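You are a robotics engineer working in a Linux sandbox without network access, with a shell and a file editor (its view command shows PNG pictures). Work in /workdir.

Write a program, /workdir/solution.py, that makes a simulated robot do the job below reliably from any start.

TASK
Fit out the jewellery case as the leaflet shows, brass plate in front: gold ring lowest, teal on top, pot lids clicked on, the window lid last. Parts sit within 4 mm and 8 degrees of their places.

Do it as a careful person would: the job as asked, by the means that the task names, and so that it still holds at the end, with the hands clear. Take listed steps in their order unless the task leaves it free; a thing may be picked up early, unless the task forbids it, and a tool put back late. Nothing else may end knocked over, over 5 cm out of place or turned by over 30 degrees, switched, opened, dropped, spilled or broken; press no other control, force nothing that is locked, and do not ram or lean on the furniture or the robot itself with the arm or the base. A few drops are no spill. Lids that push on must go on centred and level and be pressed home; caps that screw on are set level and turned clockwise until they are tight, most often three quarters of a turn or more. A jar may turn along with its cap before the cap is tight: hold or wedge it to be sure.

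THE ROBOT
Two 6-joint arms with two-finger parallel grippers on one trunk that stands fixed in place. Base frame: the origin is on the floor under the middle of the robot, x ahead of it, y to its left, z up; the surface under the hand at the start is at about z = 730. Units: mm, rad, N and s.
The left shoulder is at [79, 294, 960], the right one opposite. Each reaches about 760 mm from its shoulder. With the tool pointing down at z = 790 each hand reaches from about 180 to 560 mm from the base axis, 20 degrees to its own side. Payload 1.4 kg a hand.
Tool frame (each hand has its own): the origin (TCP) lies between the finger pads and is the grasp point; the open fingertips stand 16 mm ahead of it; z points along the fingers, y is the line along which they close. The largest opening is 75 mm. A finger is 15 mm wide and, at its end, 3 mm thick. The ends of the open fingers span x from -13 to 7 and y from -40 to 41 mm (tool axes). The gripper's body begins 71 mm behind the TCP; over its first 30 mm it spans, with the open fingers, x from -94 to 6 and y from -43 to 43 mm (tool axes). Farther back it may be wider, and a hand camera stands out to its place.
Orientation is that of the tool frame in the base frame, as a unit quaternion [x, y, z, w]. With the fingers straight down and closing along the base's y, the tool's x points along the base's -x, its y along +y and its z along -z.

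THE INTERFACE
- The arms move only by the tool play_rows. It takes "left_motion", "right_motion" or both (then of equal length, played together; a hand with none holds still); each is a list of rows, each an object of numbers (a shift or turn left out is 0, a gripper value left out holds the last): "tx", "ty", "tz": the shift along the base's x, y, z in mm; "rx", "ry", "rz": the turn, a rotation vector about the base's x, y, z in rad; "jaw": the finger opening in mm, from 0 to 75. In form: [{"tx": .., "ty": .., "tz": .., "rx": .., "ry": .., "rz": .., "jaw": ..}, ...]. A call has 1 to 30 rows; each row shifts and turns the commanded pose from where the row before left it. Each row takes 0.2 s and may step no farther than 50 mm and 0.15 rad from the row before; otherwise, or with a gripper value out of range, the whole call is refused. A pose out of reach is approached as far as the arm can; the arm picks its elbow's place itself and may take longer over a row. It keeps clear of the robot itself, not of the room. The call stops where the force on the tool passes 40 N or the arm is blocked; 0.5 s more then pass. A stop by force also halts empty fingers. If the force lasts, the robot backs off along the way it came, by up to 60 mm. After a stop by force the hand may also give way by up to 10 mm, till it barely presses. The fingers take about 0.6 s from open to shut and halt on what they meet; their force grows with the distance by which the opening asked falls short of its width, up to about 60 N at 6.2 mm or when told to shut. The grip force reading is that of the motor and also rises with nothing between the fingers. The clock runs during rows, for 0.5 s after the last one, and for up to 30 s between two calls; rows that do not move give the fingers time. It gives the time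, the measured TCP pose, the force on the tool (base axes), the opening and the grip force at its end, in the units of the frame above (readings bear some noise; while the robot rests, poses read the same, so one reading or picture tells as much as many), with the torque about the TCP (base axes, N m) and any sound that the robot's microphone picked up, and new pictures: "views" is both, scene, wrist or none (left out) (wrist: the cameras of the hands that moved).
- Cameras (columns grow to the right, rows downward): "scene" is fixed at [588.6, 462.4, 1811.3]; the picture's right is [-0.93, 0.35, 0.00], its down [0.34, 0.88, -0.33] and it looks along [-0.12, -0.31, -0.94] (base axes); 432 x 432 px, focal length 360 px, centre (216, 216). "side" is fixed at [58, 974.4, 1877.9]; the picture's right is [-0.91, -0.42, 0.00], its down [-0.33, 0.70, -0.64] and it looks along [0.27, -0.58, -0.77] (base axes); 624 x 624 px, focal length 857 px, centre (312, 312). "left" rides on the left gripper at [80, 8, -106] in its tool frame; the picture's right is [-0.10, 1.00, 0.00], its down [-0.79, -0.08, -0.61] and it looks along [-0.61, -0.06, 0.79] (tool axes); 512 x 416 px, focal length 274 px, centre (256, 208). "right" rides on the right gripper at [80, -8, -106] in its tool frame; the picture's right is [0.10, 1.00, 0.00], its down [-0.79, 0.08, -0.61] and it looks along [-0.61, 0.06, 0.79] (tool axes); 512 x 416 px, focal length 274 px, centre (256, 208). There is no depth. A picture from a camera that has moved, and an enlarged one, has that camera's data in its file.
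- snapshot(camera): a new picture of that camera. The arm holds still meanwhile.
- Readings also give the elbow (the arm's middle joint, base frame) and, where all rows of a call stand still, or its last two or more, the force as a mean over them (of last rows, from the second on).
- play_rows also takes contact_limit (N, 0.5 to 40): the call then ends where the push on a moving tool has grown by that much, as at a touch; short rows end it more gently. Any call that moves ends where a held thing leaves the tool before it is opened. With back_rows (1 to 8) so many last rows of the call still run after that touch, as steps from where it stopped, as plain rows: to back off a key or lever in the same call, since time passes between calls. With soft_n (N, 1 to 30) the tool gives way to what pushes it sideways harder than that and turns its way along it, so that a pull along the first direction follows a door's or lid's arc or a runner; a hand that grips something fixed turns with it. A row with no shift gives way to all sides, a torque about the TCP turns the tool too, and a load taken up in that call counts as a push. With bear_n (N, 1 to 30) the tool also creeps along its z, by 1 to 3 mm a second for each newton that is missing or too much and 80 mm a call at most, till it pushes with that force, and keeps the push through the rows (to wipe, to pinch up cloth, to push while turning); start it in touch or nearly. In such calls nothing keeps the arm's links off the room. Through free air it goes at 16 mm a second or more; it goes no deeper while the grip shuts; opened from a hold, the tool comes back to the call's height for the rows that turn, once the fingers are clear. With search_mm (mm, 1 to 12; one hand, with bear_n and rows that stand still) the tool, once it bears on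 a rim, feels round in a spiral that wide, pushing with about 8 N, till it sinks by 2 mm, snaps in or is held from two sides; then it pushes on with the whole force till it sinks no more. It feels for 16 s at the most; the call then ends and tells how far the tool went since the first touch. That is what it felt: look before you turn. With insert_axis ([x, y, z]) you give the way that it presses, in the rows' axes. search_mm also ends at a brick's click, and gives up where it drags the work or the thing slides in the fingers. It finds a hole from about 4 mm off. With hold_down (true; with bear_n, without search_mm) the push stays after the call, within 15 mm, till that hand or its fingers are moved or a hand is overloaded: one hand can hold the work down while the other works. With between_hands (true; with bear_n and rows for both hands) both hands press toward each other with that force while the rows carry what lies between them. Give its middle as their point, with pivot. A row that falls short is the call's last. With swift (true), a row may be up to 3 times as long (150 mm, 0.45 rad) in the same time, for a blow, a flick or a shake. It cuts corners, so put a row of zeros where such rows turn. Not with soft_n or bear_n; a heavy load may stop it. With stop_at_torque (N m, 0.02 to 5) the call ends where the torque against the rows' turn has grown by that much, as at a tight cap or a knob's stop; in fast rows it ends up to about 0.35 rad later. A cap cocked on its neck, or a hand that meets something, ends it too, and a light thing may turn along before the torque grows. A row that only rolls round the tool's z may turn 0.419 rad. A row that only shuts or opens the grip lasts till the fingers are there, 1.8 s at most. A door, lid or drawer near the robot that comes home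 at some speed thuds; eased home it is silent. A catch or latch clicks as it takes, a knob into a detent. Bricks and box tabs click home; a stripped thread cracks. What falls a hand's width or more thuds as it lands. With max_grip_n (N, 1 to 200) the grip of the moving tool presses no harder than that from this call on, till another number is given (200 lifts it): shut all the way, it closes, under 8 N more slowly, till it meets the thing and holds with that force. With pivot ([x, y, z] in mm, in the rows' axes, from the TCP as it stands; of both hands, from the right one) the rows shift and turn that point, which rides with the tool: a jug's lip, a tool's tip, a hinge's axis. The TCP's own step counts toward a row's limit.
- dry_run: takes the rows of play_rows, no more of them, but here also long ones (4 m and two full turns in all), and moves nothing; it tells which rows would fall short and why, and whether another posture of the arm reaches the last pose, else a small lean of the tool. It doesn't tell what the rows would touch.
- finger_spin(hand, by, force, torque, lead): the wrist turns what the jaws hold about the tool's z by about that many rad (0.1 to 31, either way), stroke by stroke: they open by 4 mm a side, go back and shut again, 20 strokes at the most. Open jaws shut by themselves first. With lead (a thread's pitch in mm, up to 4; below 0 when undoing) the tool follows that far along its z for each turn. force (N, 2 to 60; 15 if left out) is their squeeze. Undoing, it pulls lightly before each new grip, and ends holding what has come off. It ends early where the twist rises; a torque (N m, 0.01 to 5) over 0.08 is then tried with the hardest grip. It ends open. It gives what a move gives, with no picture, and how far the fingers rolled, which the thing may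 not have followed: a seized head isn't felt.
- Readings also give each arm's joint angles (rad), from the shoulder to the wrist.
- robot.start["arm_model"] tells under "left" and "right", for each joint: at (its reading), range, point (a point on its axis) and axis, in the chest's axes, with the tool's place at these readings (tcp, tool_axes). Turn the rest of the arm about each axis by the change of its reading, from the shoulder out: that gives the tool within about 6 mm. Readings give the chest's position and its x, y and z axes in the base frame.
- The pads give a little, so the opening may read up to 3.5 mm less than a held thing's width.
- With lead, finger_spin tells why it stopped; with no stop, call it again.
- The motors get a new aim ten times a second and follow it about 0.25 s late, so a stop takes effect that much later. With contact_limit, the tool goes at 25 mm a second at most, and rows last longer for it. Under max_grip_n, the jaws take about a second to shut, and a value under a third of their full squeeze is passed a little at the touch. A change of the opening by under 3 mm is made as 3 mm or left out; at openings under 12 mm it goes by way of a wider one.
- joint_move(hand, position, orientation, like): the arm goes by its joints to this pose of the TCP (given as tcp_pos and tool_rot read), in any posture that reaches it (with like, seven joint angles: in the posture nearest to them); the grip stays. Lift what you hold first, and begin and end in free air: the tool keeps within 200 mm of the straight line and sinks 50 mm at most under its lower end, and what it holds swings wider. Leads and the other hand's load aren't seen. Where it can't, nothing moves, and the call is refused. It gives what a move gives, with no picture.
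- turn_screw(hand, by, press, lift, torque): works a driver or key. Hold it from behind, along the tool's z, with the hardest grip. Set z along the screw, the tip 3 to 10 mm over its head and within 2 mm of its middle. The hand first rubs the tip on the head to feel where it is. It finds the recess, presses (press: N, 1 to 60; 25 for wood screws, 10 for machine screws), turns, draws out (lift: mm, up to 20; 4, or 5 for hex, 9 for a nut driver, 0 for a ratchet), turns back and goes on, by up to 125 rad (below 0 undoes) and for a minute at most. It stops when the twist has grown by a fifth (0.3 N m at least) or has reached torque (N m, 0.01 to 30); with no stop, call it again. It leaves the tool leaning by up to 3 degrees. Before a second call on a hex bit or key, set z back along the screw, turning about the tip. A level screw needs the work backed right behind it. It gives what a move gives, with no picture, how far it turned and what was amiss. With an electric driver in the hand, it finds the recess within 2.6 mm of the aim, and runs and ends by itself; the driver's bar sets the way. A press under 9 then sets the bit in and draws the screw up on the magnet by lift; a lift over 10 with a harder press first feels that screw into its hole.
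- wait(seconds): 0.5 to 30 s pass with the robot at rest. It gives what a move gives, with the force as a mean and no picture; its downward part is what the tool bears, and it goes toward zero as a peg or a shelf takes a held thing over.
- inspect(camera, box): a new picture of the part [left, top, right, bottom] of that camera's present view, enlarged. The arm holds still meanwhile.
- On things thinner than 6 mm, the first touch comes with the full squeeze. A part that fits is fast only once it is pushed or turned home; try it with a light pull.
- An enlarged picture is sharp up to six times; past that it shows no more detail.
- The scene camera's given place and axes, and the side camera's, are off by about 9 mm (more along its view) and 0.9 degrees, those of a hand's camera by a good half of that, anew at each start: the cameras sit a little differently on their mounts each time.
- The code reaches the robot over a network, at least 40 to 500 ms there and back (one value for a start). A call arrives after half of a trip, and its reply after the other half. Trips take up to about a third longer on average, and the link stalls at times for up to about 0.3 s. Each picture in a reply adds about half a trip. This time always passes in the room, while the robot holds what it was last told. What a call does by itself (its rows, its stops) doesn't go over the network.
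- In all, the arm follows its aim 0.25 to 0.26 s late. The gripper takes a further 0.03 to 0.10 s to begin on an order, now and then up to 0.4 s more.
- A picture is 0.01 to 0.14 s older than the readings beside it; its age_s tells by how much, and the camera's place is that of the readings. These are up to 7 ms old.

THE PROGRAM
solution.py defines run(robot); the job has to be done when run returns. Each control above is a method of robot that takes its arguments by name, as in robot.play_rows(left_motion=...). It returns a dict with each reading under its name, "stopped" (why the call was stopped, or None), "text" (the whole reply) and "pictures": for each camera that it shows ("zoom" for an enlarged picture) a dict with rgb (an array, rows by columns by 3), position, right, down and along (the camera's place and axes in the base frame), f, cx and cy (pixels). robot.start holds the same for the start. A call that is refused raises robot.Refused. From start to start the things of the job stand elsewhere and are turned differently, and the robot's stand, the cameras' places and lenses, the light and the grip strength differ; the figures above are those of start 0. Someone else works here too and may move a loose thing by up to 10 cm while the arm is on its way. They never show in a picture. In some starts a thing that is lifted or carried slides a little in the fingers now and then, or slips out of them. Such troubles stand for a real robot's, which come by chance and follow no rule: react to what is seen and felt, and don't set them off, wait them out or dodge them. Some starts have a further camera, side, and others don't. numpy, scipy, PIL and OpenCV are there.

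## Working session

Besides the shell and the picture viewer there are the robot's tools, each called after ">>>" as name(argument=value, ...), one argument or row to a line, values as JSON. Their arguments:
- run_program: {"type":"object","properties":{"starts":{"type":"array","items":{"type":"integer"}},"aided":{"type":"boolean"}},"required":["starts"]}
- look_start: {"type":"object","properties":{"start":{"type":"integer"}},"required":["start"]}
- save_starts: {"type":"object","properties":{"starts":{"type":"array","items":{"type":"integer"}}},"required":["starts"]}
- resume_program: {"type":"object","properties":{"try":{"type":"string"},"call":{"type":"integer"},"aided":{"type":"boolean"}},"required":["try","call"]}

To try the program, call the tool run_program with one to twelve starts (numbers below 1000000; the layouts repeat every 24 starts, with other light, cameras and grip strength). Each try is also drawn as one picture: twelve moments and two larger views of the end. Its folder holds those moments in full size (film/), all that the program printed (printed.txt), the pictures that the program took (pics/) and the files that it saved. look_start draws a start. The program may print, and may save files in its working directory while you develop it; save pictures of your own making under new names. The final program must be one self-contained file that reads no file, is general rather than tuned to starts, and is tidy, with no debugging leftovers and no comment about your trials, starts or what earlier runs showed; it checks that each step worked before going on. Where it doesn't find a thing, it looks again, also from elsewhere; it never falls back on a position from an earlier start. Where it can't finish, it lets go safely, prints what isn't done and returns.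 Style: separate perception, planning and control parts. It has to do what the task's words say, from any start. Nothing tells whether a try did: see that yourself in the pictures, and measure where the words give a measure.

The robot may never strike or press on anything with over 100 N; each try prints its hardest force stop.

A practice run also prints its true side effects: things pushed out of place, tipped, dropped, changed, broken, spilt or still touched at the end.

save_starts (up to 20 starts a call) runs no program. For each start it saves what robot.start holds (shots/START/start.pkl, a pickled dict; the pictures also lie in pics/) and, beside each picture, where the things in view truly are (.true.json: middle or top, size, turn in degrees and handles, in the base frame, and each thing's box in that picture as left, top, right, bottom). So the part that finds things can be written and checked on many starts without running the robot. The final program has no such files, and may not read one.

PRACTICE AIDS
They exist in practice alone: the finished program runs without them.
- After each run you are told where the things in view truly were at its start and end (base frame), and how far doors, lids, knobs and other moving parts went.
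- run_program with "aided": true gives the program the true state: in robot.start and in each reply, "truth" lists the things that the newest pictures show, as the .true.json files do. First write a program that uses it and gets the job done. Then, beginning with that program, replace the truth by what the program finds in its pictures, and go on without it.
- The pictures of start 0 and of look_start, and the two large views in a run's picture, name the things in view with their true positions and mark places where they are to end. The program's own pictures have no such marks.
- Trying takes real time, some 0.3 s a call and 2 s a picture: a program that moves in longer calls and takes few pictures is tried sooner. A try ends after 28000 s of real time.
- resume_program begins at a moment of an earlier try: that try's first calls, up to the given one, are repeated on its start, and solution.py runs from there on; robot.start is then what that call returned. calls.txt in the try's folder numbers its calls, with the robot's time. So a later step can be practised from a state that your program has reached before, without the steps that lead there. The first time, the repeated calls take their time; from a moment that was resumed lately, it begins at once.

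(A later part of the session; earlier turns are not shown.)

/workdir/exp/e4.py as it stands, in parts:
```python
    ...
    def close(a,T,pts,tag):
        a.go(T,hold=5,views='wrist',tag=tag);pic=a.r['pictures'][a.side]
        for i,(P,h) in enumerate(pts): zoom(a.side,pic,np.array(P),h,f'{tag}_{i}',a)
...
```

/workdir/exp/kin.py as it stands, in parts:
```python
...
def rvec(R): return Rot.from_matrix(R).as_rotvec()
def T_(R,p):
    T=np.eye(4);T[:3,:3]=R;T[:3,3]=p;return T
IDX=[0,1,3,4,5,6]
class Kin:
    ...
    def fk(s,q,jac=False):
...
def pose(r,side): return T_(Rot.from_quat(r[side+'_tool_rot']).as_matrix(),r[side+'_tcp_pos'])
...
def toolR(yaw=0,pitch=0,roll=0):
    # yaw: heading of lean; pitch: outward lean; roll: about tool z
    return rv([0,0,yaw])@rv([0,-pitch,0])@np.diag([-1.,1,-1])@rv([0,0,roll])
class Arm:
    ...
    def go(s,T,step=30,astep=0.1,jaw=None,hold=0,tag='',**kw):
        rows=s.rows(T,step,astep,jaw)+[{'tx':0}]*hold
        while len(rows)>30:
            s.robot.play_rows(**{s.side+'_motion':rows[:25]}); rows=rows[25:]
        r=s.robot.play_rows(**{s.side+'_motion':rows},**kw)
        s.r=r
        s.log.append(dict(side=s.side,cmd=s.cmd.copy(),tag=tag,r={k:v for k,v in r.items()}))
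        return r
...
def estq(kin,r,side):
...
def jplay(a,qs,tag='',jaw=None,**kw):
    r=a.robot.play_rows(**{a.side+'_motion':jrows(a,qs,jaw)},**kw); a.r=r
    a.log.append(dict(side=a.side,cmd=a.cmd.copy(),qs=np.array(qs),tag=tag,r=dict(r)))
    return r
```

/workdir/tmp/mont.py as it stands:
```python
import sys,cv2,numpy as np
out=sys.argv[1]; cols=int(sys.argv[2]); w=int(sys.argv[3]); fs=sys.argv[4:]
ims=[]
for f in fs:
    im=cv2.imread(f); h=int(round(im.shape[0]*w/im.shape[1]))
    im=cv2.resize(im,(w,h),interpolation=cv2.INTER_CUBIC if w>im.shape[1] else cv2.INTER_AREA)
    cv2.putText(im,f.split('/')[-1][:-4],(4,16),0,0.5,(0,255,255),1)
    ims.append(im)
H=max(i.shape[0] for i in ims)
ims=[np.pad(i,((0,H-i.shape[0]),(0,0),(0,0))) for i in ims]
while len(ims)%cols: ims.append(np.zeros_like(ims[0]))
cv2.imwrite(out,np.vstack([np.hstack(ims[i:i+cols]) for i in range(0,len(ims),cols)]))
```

```bash
cd /workdir; cat exp/e1.py exp/e2.py | head -70; ls runs/007_start0 runs/008_start0; python - <<'E'
import pickle,sys
sys.path.insert(0,'exp')
from kin import *
np.set_printoptions(precision=1,suppress=True,linewidth=200,floatmode='fixed',sign=' ')
s,log=pickle.load(open('runs/011_start0/log.pkl','rb'))
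k=Kin(s,'left')
for i in range(1,25,2):
    e=log[i];n=log[i+1]
    qt=n['qs'][-1];T=k.fk(qt);M=pose(e['r'],'left')
    print((estq(k,e['r'],'left')-qt)*1e3,M[:3,3]-T[:3,3],rvec(M[:3,:3]@T[:3,:3].T)*1e3, e['r']['left_mean force'],np.array(e['r']['left_ft_torque'])*100, e['r']['time'])
print(k.fk(qt,True)[1][:3])
E
```

```text
def run(robot):
    log=[]; t0=time.time()
    a=Arm(robot,'left',log)
    np.set_printoptions(precision=1,suppress=True,linewidth=200)
    def show(tag):
        M=pose(a.r,'left'); qc,_=a.kin.ik(a.cmd,joints(a.r,'left')); qm,_=a.kin.ik(M,qc)
        print(tag,'t',a.r['time'],'err',M[:3,3]-a.cmd[:3,3],np.degrees(rvec(M[:3,:3]@a.cmd[:3,:3].T)),'dq mrad',(qm-qc)*1e3,'qr-qm',(joints(a.r,'left')-qm)*1e3,'F',a.r['left_force'],a.r['left_ft_torque'],a.r['stopped'])
    a.shift([0,0,0]);show('zero');print(a.r['text'])
    a.go(T_(toolR(),[420,250,880]));show('go');print(a.r['text'])
    a.shift([0,0,0]);show('zero')
    a.shift([0,0,0],hold=10);show('zero')
    for ax in range(3):
        for sg in (1,-1):
            for k in range(8):
                d=np.zeros(3);d[ax]=2*sg
                a.shift(d);show(f'ax{ax} {sg}')
    for d in ([40,0,0],[-40,0,0],[0,40,0],[0,-40,0],[0,0,40],[0,0,-40]):
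        a.shift(d);show(str(d))
        a.shift([0,0,0],hold=3);show('   hold')
    print(time.time()-t0)
    pickle.dump((robot.start,log),open('log.pkl','wb'))
def run(robot):
    log=[]; t0=time.time()
    a=Arm(robot,'left',log)
    np.set_printoptions(precision=1,suppress=True,linewidth=200)
    a.go(T_(toolR(-0.2,0.25),[500,200,870]),hold=3)
    qc,_=a.kin.ik(a.cmd,joints(a.r,'left'))
    q00=estq(a.kin,a.r,'left')
    def show(tag):
        q=estq(a.kin,a.r,'left')
        print(tag,'t',a.r['time'],'q',(q-q00)*1e3,'lag',(qc-q)*1e3,'F',a.r['left_force'],a.r['stopped'])
    show('go')
    f=np.array([9,30,22,24,10,12])*1e-3
    for sg in (1,-1,1):
        s=np.array([1,1,-1,1,1,1])*sg
        qc=estq(a.kin,a.r,'left')+s*f*0.5
        jplay(a,[qc]*2);show('pre')
        for k in range(14):
            qc=qc+s*np.array([1,2,2,2,2,2])*1e-3*(1 if k<12 else 5)
            jplay(a,[qc]*2);show(f'sg{sg} {k}')
        jplay(a,[qc]*10);show('hold')
    print(time.time()-t0)
    pickle.dump((robot.start,log),open('log.pkl','wb'))
runs/007_start0:
calls.txt
film
film.png
log.pkl
pics
printed.txt
solution.py

runs/008_start0:
calls.txt
film
film.png
log.pkl
pics
printed.txt
solution.py
[ 3.6  1.7  3.1 -0.9  2.9  3.4] [-1.1 -1.2 -1.5] [ 3.2  3.7  0.4] [-8.91, 2.5, -1.0] [ -8.0 -10.0  -5.0] 5.3
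[-0.0 -0.1 -0.4 -4.5 -3.2  2.2] [ 1.1 -0.8  0.2] [-4.9 -4.4  1.5] [-8.48, 2.31, -0.79] [-12.0  -7.0  -9.0] 9.0
[ 4.2 -0.4  9.5 -3.0  4.7  3.4] [-2.3 -0.7 -2.2] [ 5.1  4.0  0.6] [-8.25, 2.52, -0.98] [-7.0 -6.0 -8.0] 12.7
[ 2.9  0.1  3.0 -2.5 -0.9  3.5] [-0.6 -1.4 -0.9] [-2.4 -0.2 -0.4] [-9.16, 2.27, -1.25] [-6.0 -9.0 -5.0] 16.4
[ 5.8  4.1 -0.8  0.6  4.3  6.6] [-0.9 -2.0 -1.5] [ 2.5  2.4  2.1] [-8.73, 2.62, -1.16] [-10.0 -12.0  -7.0] 20.1
[ 3.1  7.8 -9.2  5.3  0.0  3.0] [ 0.2 -1.5 -0.9] [-0.3  3.8 -0.4] [-8.5, 2.75, -1.06] [-6.0 -9.0 -7.0] 23.9
[-1.1  8.1 -1.3  7.8  3.6 -1.6] [-1.9  1.7 -3.3] [  6.2  13.6   0.7] [8.36, -2.49, 0.47] [ 7.0  8.0  7.0] 27.6
[-1.7  7.3  2.7  4.4  2.9 -6.4] [-2.1  2.1 -4.0] [ 7.5 12.6 -3.3] [8.55, -2.35, 0.36] [ 12.0   8.0   3.0] 31.3
[-5.9  5.4 13.8  1.6 -4.0 -7.5] [-4.3  3.4 -6.0] [ 3.0 20.4 -1.9] [8.98, -2.24, -0.55] [ 6.0  9.0  9.0] 35.0
[-5.8  5.0 14.8 -2.0 -0.0 -8.2] [-3.6  3.8 -6.0] [ 5.5 17.2 -1.6] [9.1, -2.17, -0.05] [  8.0  11.0   7.0] 38.7
[-2.9  8.2  5.1  3.8  1.4 -7.3] [-2.8  2.4 -4.8] [ 6.5 16.2 -3.6] [9.06, -2.66, 0.34] [ 5.0  6.0  6.0] 42.4
[-6.1  4.5 14.4 -3.9 -2.9 -8.4] [-3.1  3.4 -5.6] [ 3.1 15.7 -2.1] [9.34, -2.6, 0.21] [  6.0  16.0   3.0] 46.1
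[[-100.9  -91.1 -289.3 -237.6   37.5   -8.8]
 [-436.6   21.2   67.3   55.2  162.0  -43.1]
 [  -0.0 -428.0 -259.8  -13.2    0.6   -0.2]]
```

```bash
cd /workdir; cat > exp/e6.py <<'E'
def run(robot):
    log=[]; t0=time.time(); out=open('out.txt','w')
    a=Arm(robot,'left',log)
    np.set_printoptions(precision=1,suppress=True,linewidth=200,floatmode='fixed',sign=' ')
    a.go(T_(toolR(-0.2,0.25),[500,200,870]),hold=3)
    def Q(): return estq(a.kin,a.r,'left')
    def P(*x): print(*x,file=out)
    E=np.eye(6)*1e-3
    for mode in('plain','j2','z'):
      for j,sg in((4,1),(3,1),(4,-1),(3,-1)):
        q0=Q();qc=q0+sg*8*E[j]
        for k in range(18):
            qc=qc+sg*1.5*E[j]
            if mode=='plain': qs=[qc,qc]
            elif mode=='j2': qs=[qc+14*E[1],qc]
            else: qs=[qc+14*E[1]+12*E[5]+10*E[2],qc]
            jplay(a,qs,tag=mode);P(mode,j,sg,'cmd',(qc-q0)[j]*1e3,'q',(Q()-q0)*1e3,'F',np.array(a.r['left_force']))
    out.close()
    print(time.time()-t0)
    pickle.dump((robot.start,log),open('log.pkl','wb'))
E
cat exp/kin.py exp/e6.py > solution.py
```

```text
(no output)
```

>>> run_program(
  starts=[0],
)

```text
start 0: the program ran to its end; ended at 296 s after 217 calls; force stops 0; side effects: none; picture: runs/012_start0/film.png
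truly, at the start (base frame, mm): walnut jewellery case middle [539.0, 170.0, 764.0], turned -89.0 degrees; long divider middle [425.0, 448.0, 758.0], turned -89.0 degrees; short divider middle [385.0, 447.0, 758.0], turned -89.0 degrees; short divider middle [345.0, 447.0, 758.0], turned -89.0 degrees; pink ring roll middle [424.0, -281.0, 754.0], turned 137.0 degrees; pink ring roll middle [612.0, -25.0, 754.0], turned 148.0 degrees; pink ring roll middle [592.0, -152.0, 754.0], turned -84.0 degrees; blue watch pillow middle [335.0, -99.0, 754.0], turned -171.0 degrees; black ring post middle [336.0, 305.0, 758.0], turned -35.0 degrees; gold band ring middle [388.0, 141.0, 740.0], turned 149.0 degrees; silver band ring middle [381.0, 67.0, 740.0], turned -89.0 degrees; teal band ring middle [392.0, 197.0, 740.0], turned 89.0 degrees; white earring pot middle [499.0, -106.0, 752.0], turned -89.0 degrees; red earring pot middle [513.0, -181.0, 752.0], turned 179.0 degrees; green earring pot middle [498.0, -21.0, 752.0], turned -89.0 degrees; window lid middle [560.0, 450.0, 755.0], turned -89.0 degrees
truly, at the end (base frame, mm): walnut jewellery case middle [539.0, 170.0, 764.0], turned -89.0 degrees; long divider middle [425.0, 448.0, 758.0], turned -89.0 degrees; short divider middle [385.0, 447.0, 758.0], turned -89.0 degrees; short divider middle [345.0, 447.0, 758.0], turned -89.0 degrees; pink ring roll middle [424.0, -281.0, 754.0], turned 137.0 degrees; pink ring roll middle [612.0, -25.0, 754.0], turned 148.0 degrees; pink ring roll middle [592.0, -152.0, 754.0], turned -84.0 degrees; blue watch pillow middle [335.0, -99.0, 754.0], turned -171.0 degrees; black ring post middle [336.0, 305.0, 758.0], turned -35.0 degrees; gold band ring middle [388.0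, 141.0, 740.0], turned 149.0 degrees; silver band ring middle [381.0, 67.0, 740.0], turned -89.0 degrees; teal band ring middle [392.0, 197.0, 740.0], turned 89.0 degrees; white earring pot middle [499.0, -106.0, 752.0], turned -89.0 degrees; red earring pot middle [513.0, -181.0, 752.0], turned 179.0 degrees; green earring pot middle [498.0, -21.0, 752.0], turned -89.0 degrees; window lid middle [560.0, 450.0, 755.0], turned -89.0 degrees
239.0685272216797
```

```bash
cd /workdir; python -c "import matplotlib; print(matplotlib.__version__)"; cut -c1-95 runs/012_start0/out.txt | awk 'NR<=54 || (NR>72&&NR<=108) || (NR>144&&NR<=180)' | cut -d'F' -f1
```

```text
plain 4 1 cmd 9.500000000000064 q [-0.2 -0.4 -1.7  1.5  0.1 -0.1] 
plain 4 1 cmd 11.00000000000012 q [-0.2 -0.4 -1.7  1.5  0.1 -0.1] 
plain 4 1 cmd 12.500000000000178 q [-0.3 -0.4 -1.6  1.5  0.1 -0.2] 
plain 4 1 cmd 14.000000000000234 q [-0.3 -0.4 -1.6  1.5  0.1 -0.2] 
plain 4 1 cmd 15.500000000000291 q [ 1.0 -0.5 -1.3  1.2  4.1  0.2] 
plain 4 1 cmd 17.000000000000348 q [ 1.0 -0.5 -1.3  1.2  4.1  0.2] 
plain 4 1 cmd 18.500000000000405 q [ 1.0 -0.5 -1.3  1.2  4.1  0.2] 
plain 4 1 cmd 20.000000000000462 q [ 0.9 -0.5 -1.3  1.3  4.2  0.2] 
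plain 4 1 cmd 21.50000000000052 q [ 0.9 -0.5 -1.3  1.3  4.2  0.2] 
plain 4 1 cmd 23.000000000000576 q [ 1.2 -0.3 -1.2  1.1  6.7 -0.7] 
plain 4 1 cmd 24.500000000000632 q [ 0.1  0.1 -0.7  0.6  7.5 -0.4] 
plain 4 1 cmd 26.00000000000069 q [-0.0  0.1 -0.7  0.7  7.6 -0.4] 
plain 4 1 cmd 27.500000000000746 q [ 1.3  0.2 -0.6  0.5 10.6 -0.8] 
plain 4 1 cmd 29.000000000000803 q [-0.3 -0.3 -1.3  1.1 10.9 -0.7] 
plain 4 1 cmd 30.50000000000086 q [-0.3 -0.3 -1.3  1.1 10.9 -0.7] 
plain 4 1 cmd 32.00000000000092 q [ 0.4 -0.2 -1.3  1.1 13.0 -0.5] 
plain 4 1 cmd 33.50000000000097 q [ 1.0 -0.2 -1.4  1.2 17.3 -0.4] 
plain 4 1 cmd 35.00000000000103 q [ 1.1  0.0 -1.2  1.0 18.0  0.5] 
plain 3 1 cmd 9.499999999999954 q [ 0.2 -0.0  0.0 -0.1 -2.8 -0.6] 
plain 3 1 cmd 10.999999999999899 q [ 0.5  0.0 -0.6  1.0 -3.0 -0.4] 
plain 3 1 cmd 12.499999999999844 q [ 0.5  0.0 -0.6  1.0 -3.0 -0.4] 
plain 3 1 cmd 13.99999999999979 q [ 0.5 -0.1 -0.7  1.1 -3.0 -0.4] 
plain 3 1 cmd 15.499999999999737 q [ 0.1 -0.1 -0.4  1.2 -4.0 -0.6] 
plain 3 1 cmd 16.99999999999968 q [ 0.2 -0.1 -0.5  1.2 -4.0 -0.6] 
plain 3 1 cmd 18.499999999999627 q [ 1.5  0.1 -1.1  1.4 -3.0  0.1] 
plain 3 1 cmd 19.999999999999574 q [ 1.1 -0.0 -1.3  1.5 -2.8 -0.2] 
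plain 3 1 cmd 21.49999999999952 q [ 1.9 -0.2 -1.0  1.8 -3.2  0.3] 
plain 3 1 cmd 22.999999999999467 q [ 1.8 -0.3 -1.1  2.0 -3.1  0.2] 
plain 3 1 cmd 24.49999999999941 q [ 0.5  0.0 -1.9  5.2 -3.2 -0.4] 
plain 3 1 cmd 25.999999999999357 q [ 0.2  0.0 -1.9  5.1 -3.1 -0.6] 
plain 3 1 cmd 27.499999999999304 q [ 0.2 -0.0 -1.8  5.2 -3.1 -0.5] 
plain 3 1 cmd 28.999999999999247 q [-0.1 -0.2 -1.9  5.5 -2.9 -0.7] 
plain 3 1 cmd 30.499999999999194 q [ 0.5  0.2 -1.3  7.8 -2.5 -0.4] 
plain 3 1 cmd 31.99999999999914 q [ 0.0  0.0 -1.0  8.3 -2.3 -0.7] 
plain 3 1 cmd 33.49999999999908 q [-0.1 -0.1 -1.1  8.5 -2.2 -0.8] 
plain 3 1 cmd 34.999999999999034 q [-0.1 -0.1 -1.1 11.8 -2.5  0.2] 
plain 4 -1 cmd -9.500000000000064 q [ 0.6  0.0 -0.2  0.5 -2.2 -0.5] 
plain 4 -1 cmd -11.00000000000012 q [ 0.6  0.0 -0.2  0.5 -2.2 -0.5] 
plain 4 -1 cmd -12.500000000000178 q [ 1.5  0.1 -0.3  0.4 -2.2 -0.1] 
plain 4 -1 cmd -14.000000000000234 q [ 1.4  0.1 -0.3  0.4 -2.6 -1.0] 
plain 4 -1 cmd -15.500000000000291 q [ 1.6  0.1 -0.3  0.3 -2.7 -0.9] 
plain 4 -1 cmd -17.000000000000348 q [ 1.6  0.1 -0.3  0.3 -2.7 -0.9] 
plain 4 -1 cmd -18.500000000000405 q [-0.4  0.0 -0.2  0.4 -6.3 -0.9] 
plain 4 -1 cmd -20.000000000000462 q [ 0.2  0.1 -0.3  0.2 -6.6 -0.5] 
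plain 4 -1 cmd -21.50000000000052 q [ 0.2  0.1 -0.3  0.2 -6.6 -0.5] 
plain 4 -1 cmd -23.000000000000576 q [ 0.2  0.1 -0.3  0.2 -6.6 -0.5] 
plain 4 -1 cmd -24.500000000000632 q [ 0.2  0.1 -0.3  0.2 -6.6 -0.5] 
plain 4 -1 cmd -26.00000000000069 q [ 0.5  0.1 -1.0 -0.1 -6.7 -0.3] 
plain 4 -1 cmd -27.500000000000746 q [  0.4   0.0  -1.0  -0.1 -10.0  -1.1] 
plain 4 -1 cmd -29.000000000000803 q [  1.0   0.4  -0.6  -0.6 -10.3  -0.7] 
plain 4 -1 cmd -30.50000000000086 q [  0.5   0.3  -0.2  -0.4 -12.3  -0.0] 
plain 4 -1 cmd -32.00000000000092 q [  0.4   0.2  -0.1  -0.3 -13.4  -0.1] 
plain 4 -1 cmd -33.50000000000097 q [  1.9   0.1   0.1  -0.1 -13.6  -0.2] 
plain 4 -1 cmd -35.00000000000103 q [  1.8   0.2   0.2  -0.2 -13.5  -0.3] 
j2 4 1 cmd 9.500000000000064 q [-0.8  0.1  0.3  0.7  1.8 -0.4] 
j2 4 1 cmd 11.00000000000012 q [-1.4  0.1  0.3  0.6  2.0  0.1] 
j2 4 1 cmd 12.500000000000178 q [-0.6  0.1  0.3  0.6  1.8 -0.3] 
j2 4 1 cmd 14.000000000000234 q [-0.5  0.1  0.3  0.6  1.7 -0.2] 
j2 4 1 cmd 15.500000000000291 q [ 2.1  0.7 -0.1  0.9  6.1 -0.4] 
j2 4 1 cmd 17.000000000000348 q [-0.5  0.3  0.4  0.7  5.4 -0.5] 
j2 4 1 cmd 18.500000000000405 q [ 0.6  0.3  0.4  0.8  7.3 -0.1] 
j2 4 1 cmd 20.000000000000462 q [-0.7  0.7  0.3  0.1  7.4 -0.7] 
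j2 4 1 cmd 21.50000000000052 q [-0.9  0.6  0.1  0.2  8.6  0.1] 
j2 4 1 cmd 23.000000000000576 q [-0.3  0.8 -0.3  0.5 11.8  0.2] 
j2 4 1 cmd 24.500000000000632 q [ 0.1  0.5 -0.2  0.5 13.7  0.3] 
j2 4 1 cmd 26.00000000000069 q [-0.7  0.5 -0.4  0.9 13.2 -0.1] 
j2 4 1 cmd 27.500000000000746 q [ 0.6  0.4 -0.3  0.7 15.3  0.4] 
j2 4 1 cmd 29.000000000000803 q [ 2.0  0.7 -0.8  1.3 18.0 -0.1] 
j2 4 1 cmd 30.50000000000086 q [-1.0  0.5 -0.4  0.7 17.7 -0.5] 
j2 4 1 cmd 32.00000000000092 q [ 0.4  0.6 -0.7  1.2 19.5  0.1] 
j2 4 1 cmd 33.50000000000097 q [ 1.8  1.0 -1.0  1.5 22.7 -0.5] 
j2 4 1 cmd 35.00000000000103 q [-0.8  0.6 -0.9  1.2 22.9 -0.7] 
j2 3 1 cmd 9.499999999999954 q [ 0.1  0.0  0.3 -0.1 -2.3  0.2] 
j2 3 1 cmd 10.999999999999899 q [ 1.4 -0.0  0.3  0.0 -2.5  0.9] 
j2 3 1 cmd 12.499999999999844 q [ 1.2  0.4  0.4  0.1 -2.4  0.8] 
j2 3 1 cmd 13.99999999999979 q [ 0.5  0.3 -0.1  2.1 -2.6  0.5] 
j2 3 1 cmd 15.499999999999737 q [ 0.5  0.4 -0.0  1.9 -2.6  0.5] 
j2 3 1 cmd 16.99999999999968 q [ 0.4  0.5  0.1  1.8 -2.5  0.4] 
j2 3 1 cmd 18.499999999999627 q [ 1.1  0.5  0.2  1.9 -2.4  0.7] 
j2 3 1 cmd 19.999999999999574 q [ 2.4  0.8 -0.8  2.7 -1.8  0.3] 
j2 3 1 cmd 21.49999999999952 q [ 0.4  1.1 -1.1  3.7 -2.4  0.4] 
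j2 3 1 cmd 22.999999999999467 q [ 0.2  1.2 -1.2  6.2 -1.8  0.3] 
j2 3 1 cmd 24.49999999999941 q [ 0.2  0.9 -1.9  8.5 -1.7  0.3] 
j2 3 1 cmd 25.999999999999357 q [-0.7  1.0 -1.9  9.6 -1.6  0.8] 
j2 3 1 cmd 27.499999999999304 q [-0.0  1.0 -2.0 11.0 -1.9  0.3] 
j2 3 1 cmd 28.999999999999247 q [-1.4  0.9 -2.2 13.1 -1.9  0.5] 
j2 3 1 cmd 30.499999999999194 q [ 0.0  1.2 -1.9 15.4 -2.1  0.3] 
j2 3 1 cmd 31.99999999999914 q [-1.3  1.8 -3.0 17.2 -2.1  0.6] 
j2 3 1 cmd 33.49999999999908 q [-1.6  1.7 -3.2 17.3 -2.0  0.4] 
j2 3 1 cmd 34.999999999999034 q [-0.4  1.4 -2.9 21.3 -1.5  1.0] 
z 4 1 cmd 9.500000000000064 q [  0.2   3.1 -19.8   2.1   1.0  -0.0] 
z 4 1 cmd 11.00000000000012 q [ -0.2   3.7 -19.6   1.3   1.1  -0.2] 
z 4 1 cmd 12.500000000000178 q [ -0.2   3.8 -19.7   1.4   1.1  -0.2] 
z 4 1 cmd 14.000000000000234 q [  0.2   3.8 -19.8   0.8   1.9  -0.1] 
z 4 1 cmd 15.500000000000291 q [  0.3   4.1 -20.5   1.4   3.0  -0.1] 
z 4 1 cmd 17.000000000000348 q [  0.4   4.1 -20.7   1.5   3.8  -0.2] 
z 4 1 cmd 18.500000000000405 q [  0.5   4.1 -20.8   1.4   5.0  -0.1] 
z 4 1 cmd 20.000000000000462 q [ -0.4   4.0 -21.5   2.7   5.1  -0.5] 
z 4 1 cmd 21.50000000000052 q [ -1.9   4.1 -20.7   1.6   6.2  -0.5] 
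z 4 1 cmd 23.000000000000576 q [ -0.0   4.3 -21.4   2.4   9.7   0.3] 
z 4 1 cmd 24.500000000000632 q [ -0.7   4.3 -20.7   1.4  10.6  -0.1] 
z 4 1 cmd 26.00000000000069 q [ -0.9   4.7 -22.2   2.9  10.7  -0.2] 
z 4 1 cmd 27.500000000000746 q [  0.6   5.0 -22.7   3.2  14.9   0.3] 
z 4 1 cmd 29.000000000000803 q [ -0.4   5.3 -22.6   2.8  17.1  -0.3] 
z 4 1 cmd 30.50000000000086 q [ -0.5   6.5 -23.8   3.2  17.1  -0.3] 
z 4 1 cmd 32.00000000000092 q [ -0.5   6.4 -23.9   3.3  17.1  -0.3] 
z 4 1 cmd 33.50000000000097 q [ -0.8   6.6 -23.8   3.2  20.6   0.2] 
z 4 1 cmd 35.00000000000103 q [ -0.9   6.7 -24.1   3.1  22.8   0.0] 
z 3 1 cmd 9.499999999999954 q [ -0.5   5.8 -22.8   9.1  -1.9  -0.1] 
z 3 1 cmd 10.999999999999899 q [ -0.4   5.5 -27.8  12.0  -1.6  -0.3] 
z 3 1 cmd 12.499999999999844 q [ -0.3   5.6 -27.7  11.8  -1.7  -0.2] 
z 3 1 cmd 13.99999999999979 q [ -0.8   8.0 -30.3  14.1  -1.5   0.4] 
z 3 1 cmd 15.499999999999737 q [ -0.5   8.1 -30.1  14.1  -1.6   0.6] 
z 3 1 cmd 16.99999999999968 q [  1.2   8.5 -30.7  17.5  -1.2   0.4] 
z 3 1 cmd 18.499999999999627 q [ -0.7   8.4 -30.3  17.3  -1.9   0.7] 
z 3 1 cmd 19.999999999999574 q [ -0.5   8.2 -30.3  21.6  -1.5   0.7] 
z 3 1 cmd 21.49999999999952 q [ -0.4   8.3 -30.2  21.4  -1.5   0.8] 
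z 3 1 cmd 22.999999999999467 q [ -0.3   8.3 -30.9  23.9  -1.5  -0.0] 
z 3 1 cmd 24.49999999999941 q [  1.3   9.2 -31.8  25.5  -1.1   0.5] 
z 3 1 cmd 25.999999999999357 q [  1.5   9.5 -32.1  25.8  -1.1   0.6] 
z 3 1 cmd 27.499999999999304 q [ -1.0  10.0 -32.1  26.3  -2.4   0.6] 
z 3 1 cmd 28.999999999999247 q [ -0.8  10.1 -32.4  29.9  -1.8  -0.2] 
z 3 1 cmd 30.499999999999194 q [ -0.8  10.3 -32.3  30.3  -1.9  -0.2] 
z 3 1 cmd 31.99999999999914 q [  1.1  10.5 -32.5  33.1  -1.6   0.7] 
z 3 1 cmd 33.49999999999908 q [  0.7  10.7 -32.5  34.8  -1.5  -0.4] 
z 3 1 cmd 34.999999999999034 q [  0.6  10.7 -32.3  34.3  -1.4   0.4] Traceback (most recent call last):
  File "<string>", line 1, in <module>
    import matplotlib; print(matplotlib.__version__)
    ^^^^^^^^^^^^^^^^^
ModuleNotFoundError: No module named 'matplotlib'
```

```bash
cd /workdir; python - <<'E'
import pickle,sys
sys.path.insert(0,'exp')
from kin import *
np.set_printoptions(precision=2,suppress=True,linewidth=200,floatmode='fixed',sign=' ')
s,log=pickle.load(open('runs/012_start0/log.pkl','rb'))
k=Kin(s,'left')
for i in list(range(1,56))+list(range(145,165)):
    e=log[i];T=e['cmd'];r=e['r']
    print(i,T[:3,3],Rot.from_matrix(T[:3,:3]).as_quat()*1e3,'|',r['left_tcp_pos'],np.array(r['left_joint angles'])[IDX].tolist(),r['time'])
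E
```

```text
1 [ 490.52  201.97  875.41] [ 95.64 988.88  -8.34 113.62] | [490.3, 200.5, 876.1] [0.225, 0.663, 1.34, 0.909, 1.574, 0.031] 4.1
2 [ 490.58  202.21  875.41] [ 95.55 988.88  -7.60 113.71] | [490.3, 200.5, 876.1] [0.225, 0.663, 1.34, 0.909, 1.574, 0.031] 5.5
3 [ 490.63  202.46  875.41] [ 95.47 988.88  -6.86 113.81] | [490.3, 200.6, 876.1] [0.225, 0.663, 1.34, 0.909, 1.574, 0.031] 6.8
4 [ 490.69  202.70  875.41] [ 95.38 988.88  -6.12 113.90] | [490.3, 200.6, 876.1] [0.225, 0.663, 1.34, 0.909, 1.574, 0.031] 8.2
5 [ 490.74  202.94  875.41] [ 95.30 988.89  -5.39 114.00] | [490.2, 200.6, 876.0] [0.227, 0.663, 1.34, 0.909, 1.578, 0.031] 9.5
6 [ 490.80  203.19  875.42] [ 95.21 988.89  -4.65 114.09] | [490.2, 200.6, 876.0] [0.227, 0.663, 1.34, 0.909, 1.578, 0.031] 10.9
7 [ 490.85  203.43  875.42] [ 95.12 988.89  -3.91 114.18] | [490.2, 200.6, 876.0] [0.227, 0.663, 1.34, 0.909, 1.578, 0.031] 12.2
8 [ 490.91  203.67  875.42] [ 95.04 988.89  -3.17 114.28] | [490.2, 200.7, 876.0] [0.227, 0.663, 1.34, 0.909, 1.578, 0.031] 13.6
9 [ 490.96  203.92  875.43] [ 94.95 988.89  -2.43 114.37] | [490.2, 200.7, 876.0] [0.227, 0.663, 1.34, 0.909, 1.578, 0.031] 14.9
10 [ 491.02  204.16  875.43] [ 94.87 988.89  -1.69 114.47] | [490.3, 201.0, 875.9] [0.227, 0.663, 1.34, 0.909, 1.581, 0.031] 16.3
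11 [ 491.07  204.40  875.43] [ 94.78 988.88  -0.95 114.56] | [490.4, 201.6, 875.5] [0.225, 0.663, 1.34, 0.909, 1.581, 0.031] 17.7
12 [ 491.13  204.65  875.44] [ 94.70 988.88  -0.21 114.66] | [490.4, 201.7, 875.5] [0.225, 0.663, 1.34, 0.909, 1.581, 0.031] 19.0
13 [ 491.18  204.89  875.45] [  94.61  988.88    0.53  114.75] | [490.4, 201.6, 875.4] [0.227, 0.663, 1.34, 0.909, 1.585, 0.031] 20.3
14 [ 491.24  205.13  875.45] [  94.52  988.88    1.27  114.84] | [490.7, 202.4, 875.9] [0.225, 0.663, 1.34, 0.909, 1.585, 0.031] 21.7
15 [ 491.29  205.38  875.46] [  94.44  988.87    2.01  114.94] | [490.7, 202.4, 875.9] [0.225, 0.663, 1.34, 0.909, 1.585, 0.031] 23.0
16 [ 491.34  205.62  875.46] [  94.35  988.87    2.74  115.03] | [490.7, 202.4, 875.9] [0.227, 0.663, 1.34, 0.909, 1.587, 0.031] 24.4
17 [ 491.40  205.86  875.47] [  94.26  988.86    3.48  115.13] | [490.8, 202.8, 875.9] [0.227, 0.663, 1.34, 0.909, 1.592, 0.031] 25.7
18 [ 491.45  206.11  875.48] [  94.18  988.86    4.22  115.22] | [490.8, 202.8, 875.7] [0.227, 0.663, 1.34, 0.909, 1.592, 0.031] 27.1
19 [ 488.57  203.37  875.59] [ 95.56 989.37  -3.62 109.55] | [490.7, 202.3, 875.7] [0.227, 0.663, 1.34, 0.909, 1.59, 0.031] 28.4
20 [ 488.21  203.45  875.57] [ 95.57 989.45  -3.52 108.81] | [490.6, 202.1, 875.8] [0.227, 0.663, 1.34, 0.911, 1.59, 0.031] 29.7
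21 [ 487.85  203.54  875.56] [ 95.59 989.53  -3.42 108.07] | [490.6, 202.1, 875.8] [0.227, 0.663, 1.34, 0.911, 1.59, 0.031] 31.1
22 [ 487.50  203.62  875.55] [ 95.60 989.61  -3.33 107.33] | [490.6, 202.1, 875.9] [0.227, 0.663, 1.34, 0.911, 1.59, 0.031] 32.5
23 [ 487.14  203.70  875.54] [ 95.62 989.69  -3.23 106.59] | [490.5, 202.2, 875.8] [0.227, 0.663, 1.34, 0.911, 1.588, 0.031] 33.8
24 [ 486.78  203.78  875.52] [ 95.63 989.77  -3.13 105.85] | [490.5, 202.1, 875.8] [0.227, 0.663, 1.34, 0.911, 1.588, 0.031] 35.2
25 [ 486.43  203.87  875.51] [ 95.65 989.85  -3.03 105.11] | [490.5, 201.6, 875.9] [0.229, 0.663, 1.339, 0.911, 1.59, 0.031] 36.5
26 [ 486.07  203.95  875.50] [ 95.67 989.92  -2.94 104.37] | [490.6, 201.9, 876.0] [0.229, 0.663, 1.339, 0.911, 1.59, 0.031] 37.8
27 [ 485.71  204.03  875.49] [ 95.68 990.00  -2.84 103.63] | [490.3, 201.4, 876.0] [0.229, 0.663, 1.339, 0.911, 1.59, 0.031] 39.2
28 [ 485.35  204.11  875.48] [ 95.70 990.07  -2.74 102.89] | [490.3, 201.5, 876.1] [0.229, 0.663, 1.339, 0.911, 1.59, 0.031] 40.5
29 [ 485.00  204.19  875.48] [ 95.71 990.15  -2.65 102.15] | [490.0, 202.2, 876.1] [0.227, 0.663, 1.339, 0.915, 1.59, 0.031] 41.9
30 [ 484.64  204.28  875.47] [ 95.73 990.22  -2.55 101.41] | [490.1, 202.4, 876.1] [0.227, 0.663, 1.339, 0.915, 1.59, 0.031] 43.2
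31 [ 484.28  204.36  875.46] [ 95.74 990.30  -2.45 100.67] | [490.0, 202.4, 876.1] [0.227, 0.663, 1.339, 0.915, 1.59, 0.031] 44.6
32 [ 483.93  204.44  875.45] [ 95.76 990.37  -2.36  99.93] | [490.0, 202.6, 876.2] [0.227, 0.663, 1.339, 0.915, 1.59, 0.031] 46.0
33 [ 483.57  204.52  875.45] [ 95.77 990.45  -2.26  99.19] | [489.2, 202.5, 875.8] [0.227, 0.663, 1.339, 0.918, 1.59, 0.031] 47.3
34 [ 483.21  204.61  875.44] [ 95.79 990.52  -2.16  98.45] | [489.0, 202.9, 875.8] [0.227, 0.663, 1.339, 0.918, 1.59, 0.031] 48.7
35 [ 482.86  204.69  875.44] [ 95.80 990.59  -2.07  97.71] | [489.0, 203.0, 875.9] [0.227, 0.663, 1.339, 0.918, 1.59, 0.031] 50.1
36 [ 482.50  204.77  875.43] [ 95.82 990.66  -1.97  96.97] | [488.3, 203.0, 875.9] [0.227, 0.663, 1.34, 0.922, 1.59, 0.031] 51.4
37 [ 487.92  201.51  875.90] [ 96.09 989.42  -9.47 108.29] | [488.0, 202.4, 875.9] [0.227, 0.663, 1.339, 0.922, 1.588, 0.031] 52.7
38 [ 487.87  201.27  875.90] [ 96.17 989.41 -10.21 108.20] | [488.0, 202.4, 875.9] [0.227, 0.663, 1.339, 0.922, 1.588, 0.031] 54.1
39 [ 487.81  201.03  875.90] [ 96.25 989.41 -10.95 108.10] | [488.0, 202.0, 875.9] [0.229, 0.663, 1.339, 0.922, 1.588, 0.031] 55.4
40 [ 487.76  200.78  875.90] [ 96.34 989.40 -11.69 108.00] | [488.0, 202.0, 875.9] [0.229, 0.663, 1.339, 0.922, 1.587, 0.031] 56.8
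41 [ 487.70  200.54  875.90] [ 96.42 989.40 -12.43 107.91] | [488.0, 201.9, 875.9] [0.229, 0.663, 1.339, 0.922, 1.587, 0.031] 58.1
42 [ 487.64  200.30  875.90] [ 96.50 989.39 -13.17 107.81] | [488.0, 201.9, 875.9] [0.229, 0.663, 1.339, 0.922, 1.587, 0.031] 59.5
43 [ 487.59  200.05  875.90] [ 96.58 989.38 -13.91 107.72] | [488.0, 202.3, 875.9] [0.227, 0.663, 1.339, 0.922, 1.583, 0.031] 60.8
44 [ 487.53  199.81  875.90] [ 96.66 989.37 -14.65 107.62] | [488.0, 201.9, 875.9] [0.227, 0.663, 1.339, 0.922, 1.583, 0.031] 62.2
45 [ 487.47  199.57  875.91] [ 96.74 989.36 -15.39 107.52] | [488.0, 201.9, 875.9] [0.227, 0.663, 1.339, 0.922, 1.583, 0.031] 63.6
46 [ 487.42  199.32  875.91] [ 96.82 989.36 -16.13 107.43] | [488.0, 201.9, 875.9] [0.227, 0.663, 1.339, 0.922, 1.583, 0.031] 64.9
47 [ 487.36  199.08  875.91] [ 96.90 989.35 -16.87 107.33] | [488.0, 201.9, 875.9] [0.227, 0.663, 1.339, 0.922, 1.583, 0.031] 66.2
48 [ 487.30  198.84  875.92] [ 96.98 989.34 -17.61 107.24] | [488.3, 201.6, 876.1] [0.227, 0.663, 1.339, 0.922, 1.583, 0.031] 67.6
49 [ 487.25  198.60  875.92] [ 97.07 989.32 -18.35 107.14] | [488.2, 201.2, 876.1] [0.227, 0.663, 1.339, 0.922, 1.58, 0.031] 68.9
50 [ 487.19  198.35  875.92] [ 97.15 989.31 -19.09 107.04] | [488.1, 200.8, 875.8] [0.227, 0.663, 1.339, 0.922, 1.58, 0.031] 70.2
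51 [ 487.13  198.11  875.93] [ 97.23 989.30 -19.82 106.95] | [488.0, 200.7, 875.8] [0.227, 0.663, 1.34, 0.922, 1.578, 0.031] 71.6
52 [ 487.08  197.87  875.93] [ 97.31 989.29 -20.56 106.85] | [487.9, 200.6, 875.8] [0.227, 0.663, 1.34, 0.922, 1.576, 0.031] 73.0
53 [ 487.02  197.62  875.94] [ 97.39 989.28 -21.30 106.75] | [487.6, 199.9, 875.8] [0.229, 0.663, 1.34, 0.922, 1.576, 0.031] 74.3
54 [ 486.96  197.38  875.94] [ 97.47 989.26 -22.04 106.66] | [487.6, 200.0, 875.7] [0.229, 0.663, 1.34, 0.922, 1.576, 0.031] 75.6
55 [ 489.82  199.60  875.84] [ 97.27 988.80 -12.13 112.57] | [487.8, 200.8, 875.7] [0.227, 0.663, 1.34, 0.92, 1.578, 0.031] 76.9
145 [ 492.75  200.53  880.26] [ 97.46 988.72  -5.83 113.57] | [497.1, 197.9, 884.2] [0.23, 0.674, 1.29, 0.935, 1.581, 0.031] 199.1
146 [ 492.81  200.78  880.26] [ 97.38 988.72  -5.10 113.67] | [497.3, 198.1, 883.8] [0.23, 0.674, 1.29, 0.935, 1.581, 0.031] 200.5
147 [ 492.87  201.02  880.26] [ 97.29 988.72  -4.36 113.76] | [497.3, 198.1, 883.8] [0.23, 0.675, 1.29, 0.935, 1.581, 0.031] 201.9
148 [ 492.92  201.26  880.27] [ 97.21 988.72  -3.62 113.86] | [497.4, 198.0, 883.8] [0.23, 0.675, 1.29, 0.935, 1.581, 0.031] 203.2
149 [ 492.98  201.51  880.27] [ 97.12 988.72  -2.88 113.95] | [497.4, 198.1, 883.8] [0.23, 0.675, 1.288, 0.935, 1.583, 0.031] 204.5
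150 [ 493.03  201.75  880.27] [ 97.04 988.72  -2.14 114.05] | [497.5, 198.2, 883.9] [0.23, 0.675, 1.288, 0.935, 1.583, 0.031] 205.9
151 [ 493.09  201.99  880.28] [ 96.95 988.72  -1.40 114.15] | [497.6, 198.3, 883.9] [0.23, 0.675, 1.288, 0.935, 1.585, 0.031] 207.2
152 [ 493.15  202.24  880.28] [ 96.86 988.72  -0.66 114.24] | [497.6, 198.8, 884.1] [0.229, 0.675, 1.288, 0.937, 1.585, 0.031] 208.6
153 [ 493.20  202.48  880.29] [  96.78  988.72    0.08  114.34] | [497.8, 199.7, 883.9] [0.227, 0.675, 1.288, 0.935, 1.585, 0.031] 209.9
154 [ 493.26  202.72  880.29] [  96.69  988.71    0.82  114.43] | [497.8, 199.3, 883.9] [0.23, 0.675, 1.288, 0.937, 1.59, 0.031] 211.2
155 [ 493.31  202.96  880.30] [  96.61  988.71    1.55  114.53] | [497.9, 199.8, 883.8] [0.229, 0.675, 1.288, 0.935, 1.59, 0.031] 212.6
156 [ 493.37  203.21  880.31] [  96.52  988.71    2.29  114.62] | [498.0, 199.9, 883.9] [0.229, 0.675, 1.286, 0.937, 1.59, 0.031] 213.9
157 [ 493.42  203.45  880.31] [  96.43  988.70    3.03  114.72] | [498.0, 199.8, 884.0] [0.23, 0.677, 1.286, 0.937, 1.595, 0.031] 215.3
158 [ 493.48  203.69  880.32] [  96.35  988.70    3.77  114.81] | [498.3, 200.7, 883.8] [0.229, 0.677, 1.286, 0.937, 1.597, 0.031] 216.6
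159 [ 493.53  203.94  880.33] [  96.26  988.69    4.51  114.91] | [498.4, 200.7, 883.7] [0.229, 0.677, 1.286, 0.937, 1.597, 0.031] 218.0
160 [ 493.59  204.18  880.34] [  96.18  988.68    5.25  115.00] | [498.4, 200.7, 883.8] [0.229, 0.677, 1.286, 0.937, 1.597, 0.031] 219.3
161 [ 493.64  204.42  880.34] [  96.09  988.68    5.99  115.10] | [498.6, 201.4, 883.7] [0.229, 0.677, 1.286, 0.937, 1.6, 0.031] 220.6
162 [ 493.70  204.67  880.35] [  96.00  988.67    6.73  115.19] | [498.7, 201.8, 883.7] [0.229, 0.677, 1.285, 0.937, 1.602, 0.031] 222.0
163 [ 496.51  202.34  883.59] [  96.19  988.49    0.45  116.80] | [502.4, 200.8, 887.1] [0.229, 0.684, 1.262, 0.946, 1.6, 0.031] 223.4
164 [ 496.15  202.42  883.57] [  96.21  988.57    0.55  116.06] | [503.0, 200.7, 888.5] [0.229, 0.684, 1.257, 0.949, 1.6, 0.031] 224.8
```

```bash
cd /workdir; python tmp/mont.py tmp/m.png 3 600 shots/{2,5,13,15,17,19}/pics/000_side.png; python - <<'E'
import json,numpy as np
for s in range(24):
    seen={}
    for c in ('scene','side','left','right'):
        for t in json.load(open(f'shots/{s}/pics/000_{c}.true.json'))['things']:
            seen[(t['name'],tuple(t['centre']))]=t
    o=f'{s:2d} '
    for (n,c),t in seen.items():
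        if any(k in n for k in('case','roll','pillow','post')): o+=f"{n.split()[-1]}({c[0]:.0f},{c[1]:.0f},{t['yaw']:.0f}) "
    print(o)
E
```

```text
 0 case(539,170,-89) roll(424,-281,137) roll(612,-25,148) roll(592,-152,-84) pillow(335,-99,-171) post(336,305,-35) 
 1 case(544,30,-90) roll(609,-271,162) roll(609,-130,-107) roll(693,-338,89) pillow(535,-424,-108) post(332,129,-153) 
 2 case(545,220,-90) roll(333,-4,-99) roll(568,-24,34) roll(316,-108,49) pillow(656,-55,56) post(337,347,86) 
 3 case(494,68,-89) roll(583,-282,144) roll(522,-352,-10) roll(375,-380,94) pillow(268,-199,107) post(280,204,-164) 
 4 case(544,80,-90) roll(331,-298,-142) roll(691,-301,64) roll(600,-240,-115) pillow(571,-379,157) post(375,218,65) 
 5 case(594,130,-90) roll(763,-172,-175) roll(436,-313,-80) roll(670,-205,-8) pillow(704,-330,124) post(376,159,-2) 
 6 case(544,80,-90) roll(592,-335,63) roll(629,-147,-108) roll(504,-385,54) pillow(671,-261,149) post(354,206,-104) 
 7 case(438,168,-91) roll(479,-115,179) roll(518,-93,-4) roll(311,-278,86) pillow(539,-258,-15) post(237,267,-155) 
 8 case(486,78,-89) roll(582,-209,-121) roll(459,-357,18) roll(639,-280,-111) pillow(565,-125,13) post(321,230,87) 
 9 case(394,130,-90) roll(531,-310,55) roll(531,-243,-81) roll(450,-160,-85) pillow(440,-291,50) post(209,252,171) 
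10 case(547,97,-91) roll(332,-199,-78) roll(419,-327,128) roll(358,-69,176) pillow(684,-238,9) post(344,178,52) 
11 case(436,227,-90) roll(475,6,13) roll(300,-202,-121) roll(535,-86,-82) pillow(574,-154,-99) post(282,335,108) 
12 case(494,130,-90) roll(600,-312,90) roll(288,-258,160) roll(627,-218,73) pillow(445,-304,100) post(279,112,170) 
13 case(593,123,-88) roll(380,-253,-87) roll(619,-357,-90) roll(667,-61,-53) pillow(631,-243,-135) post(365,214,144) 
14 case(494,130,-90) roll(671,-145,31) roll(549,-86,89) roll(309,-312,-72) pillow(565,-307,-178) post(316,278,104) 
15 case(496,216,-89) roll(246,-103,-37) roll(433,-212,54) roll(657,-189,98) pillow(541,4,-98) post(289,358,-173) 
16 case(444,68,-90) roll(518,-336,70) roll(525,-122,-82) roll(632,-205,-33) pillow(502,-243,160) post(306,175,-179) 
17 case(594,88,-92) roll(376,-235,0) roll(623,-172,-1) roll(658,-331,-102) pillow(723,-175,-96) post(381,194,155) 
18 case(495,224,-89) roll(579,56,69) roll(599,-194,-121) roll(544,-5,-92) pillow(403,-208,-170) post(336,345,-24) 
19 case(604,118,-90) roll(671,-116,-68) roll(519,-323,-68) roll(731,-192,-41) pillow(629,-280,-54) post(393,269,-160) 
20 case(544,180,-90) roll(636,11,-65) roll(694,-156,-16) roll(338,-43,-135) pillow(497,-286,9) post(328,127,106) 
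21 case(443,108,-90) roll(408,-300,-94) roll(595,-152,76) roll(497,-77,133) pillow(497,-326,85) post(226,139,96) 
22 case(593,125,-89) roll(651,-54,-86) roll(410,-239,6) roll(709,-156,73) pillow(383,-62,-119) post(409,266,106) 
23 case(538,176,-90) roll(674,-190,-126) roll(351,3,1) roll(422,-270,86) pillow(598,-161,-84) post(381,331,128) 
```

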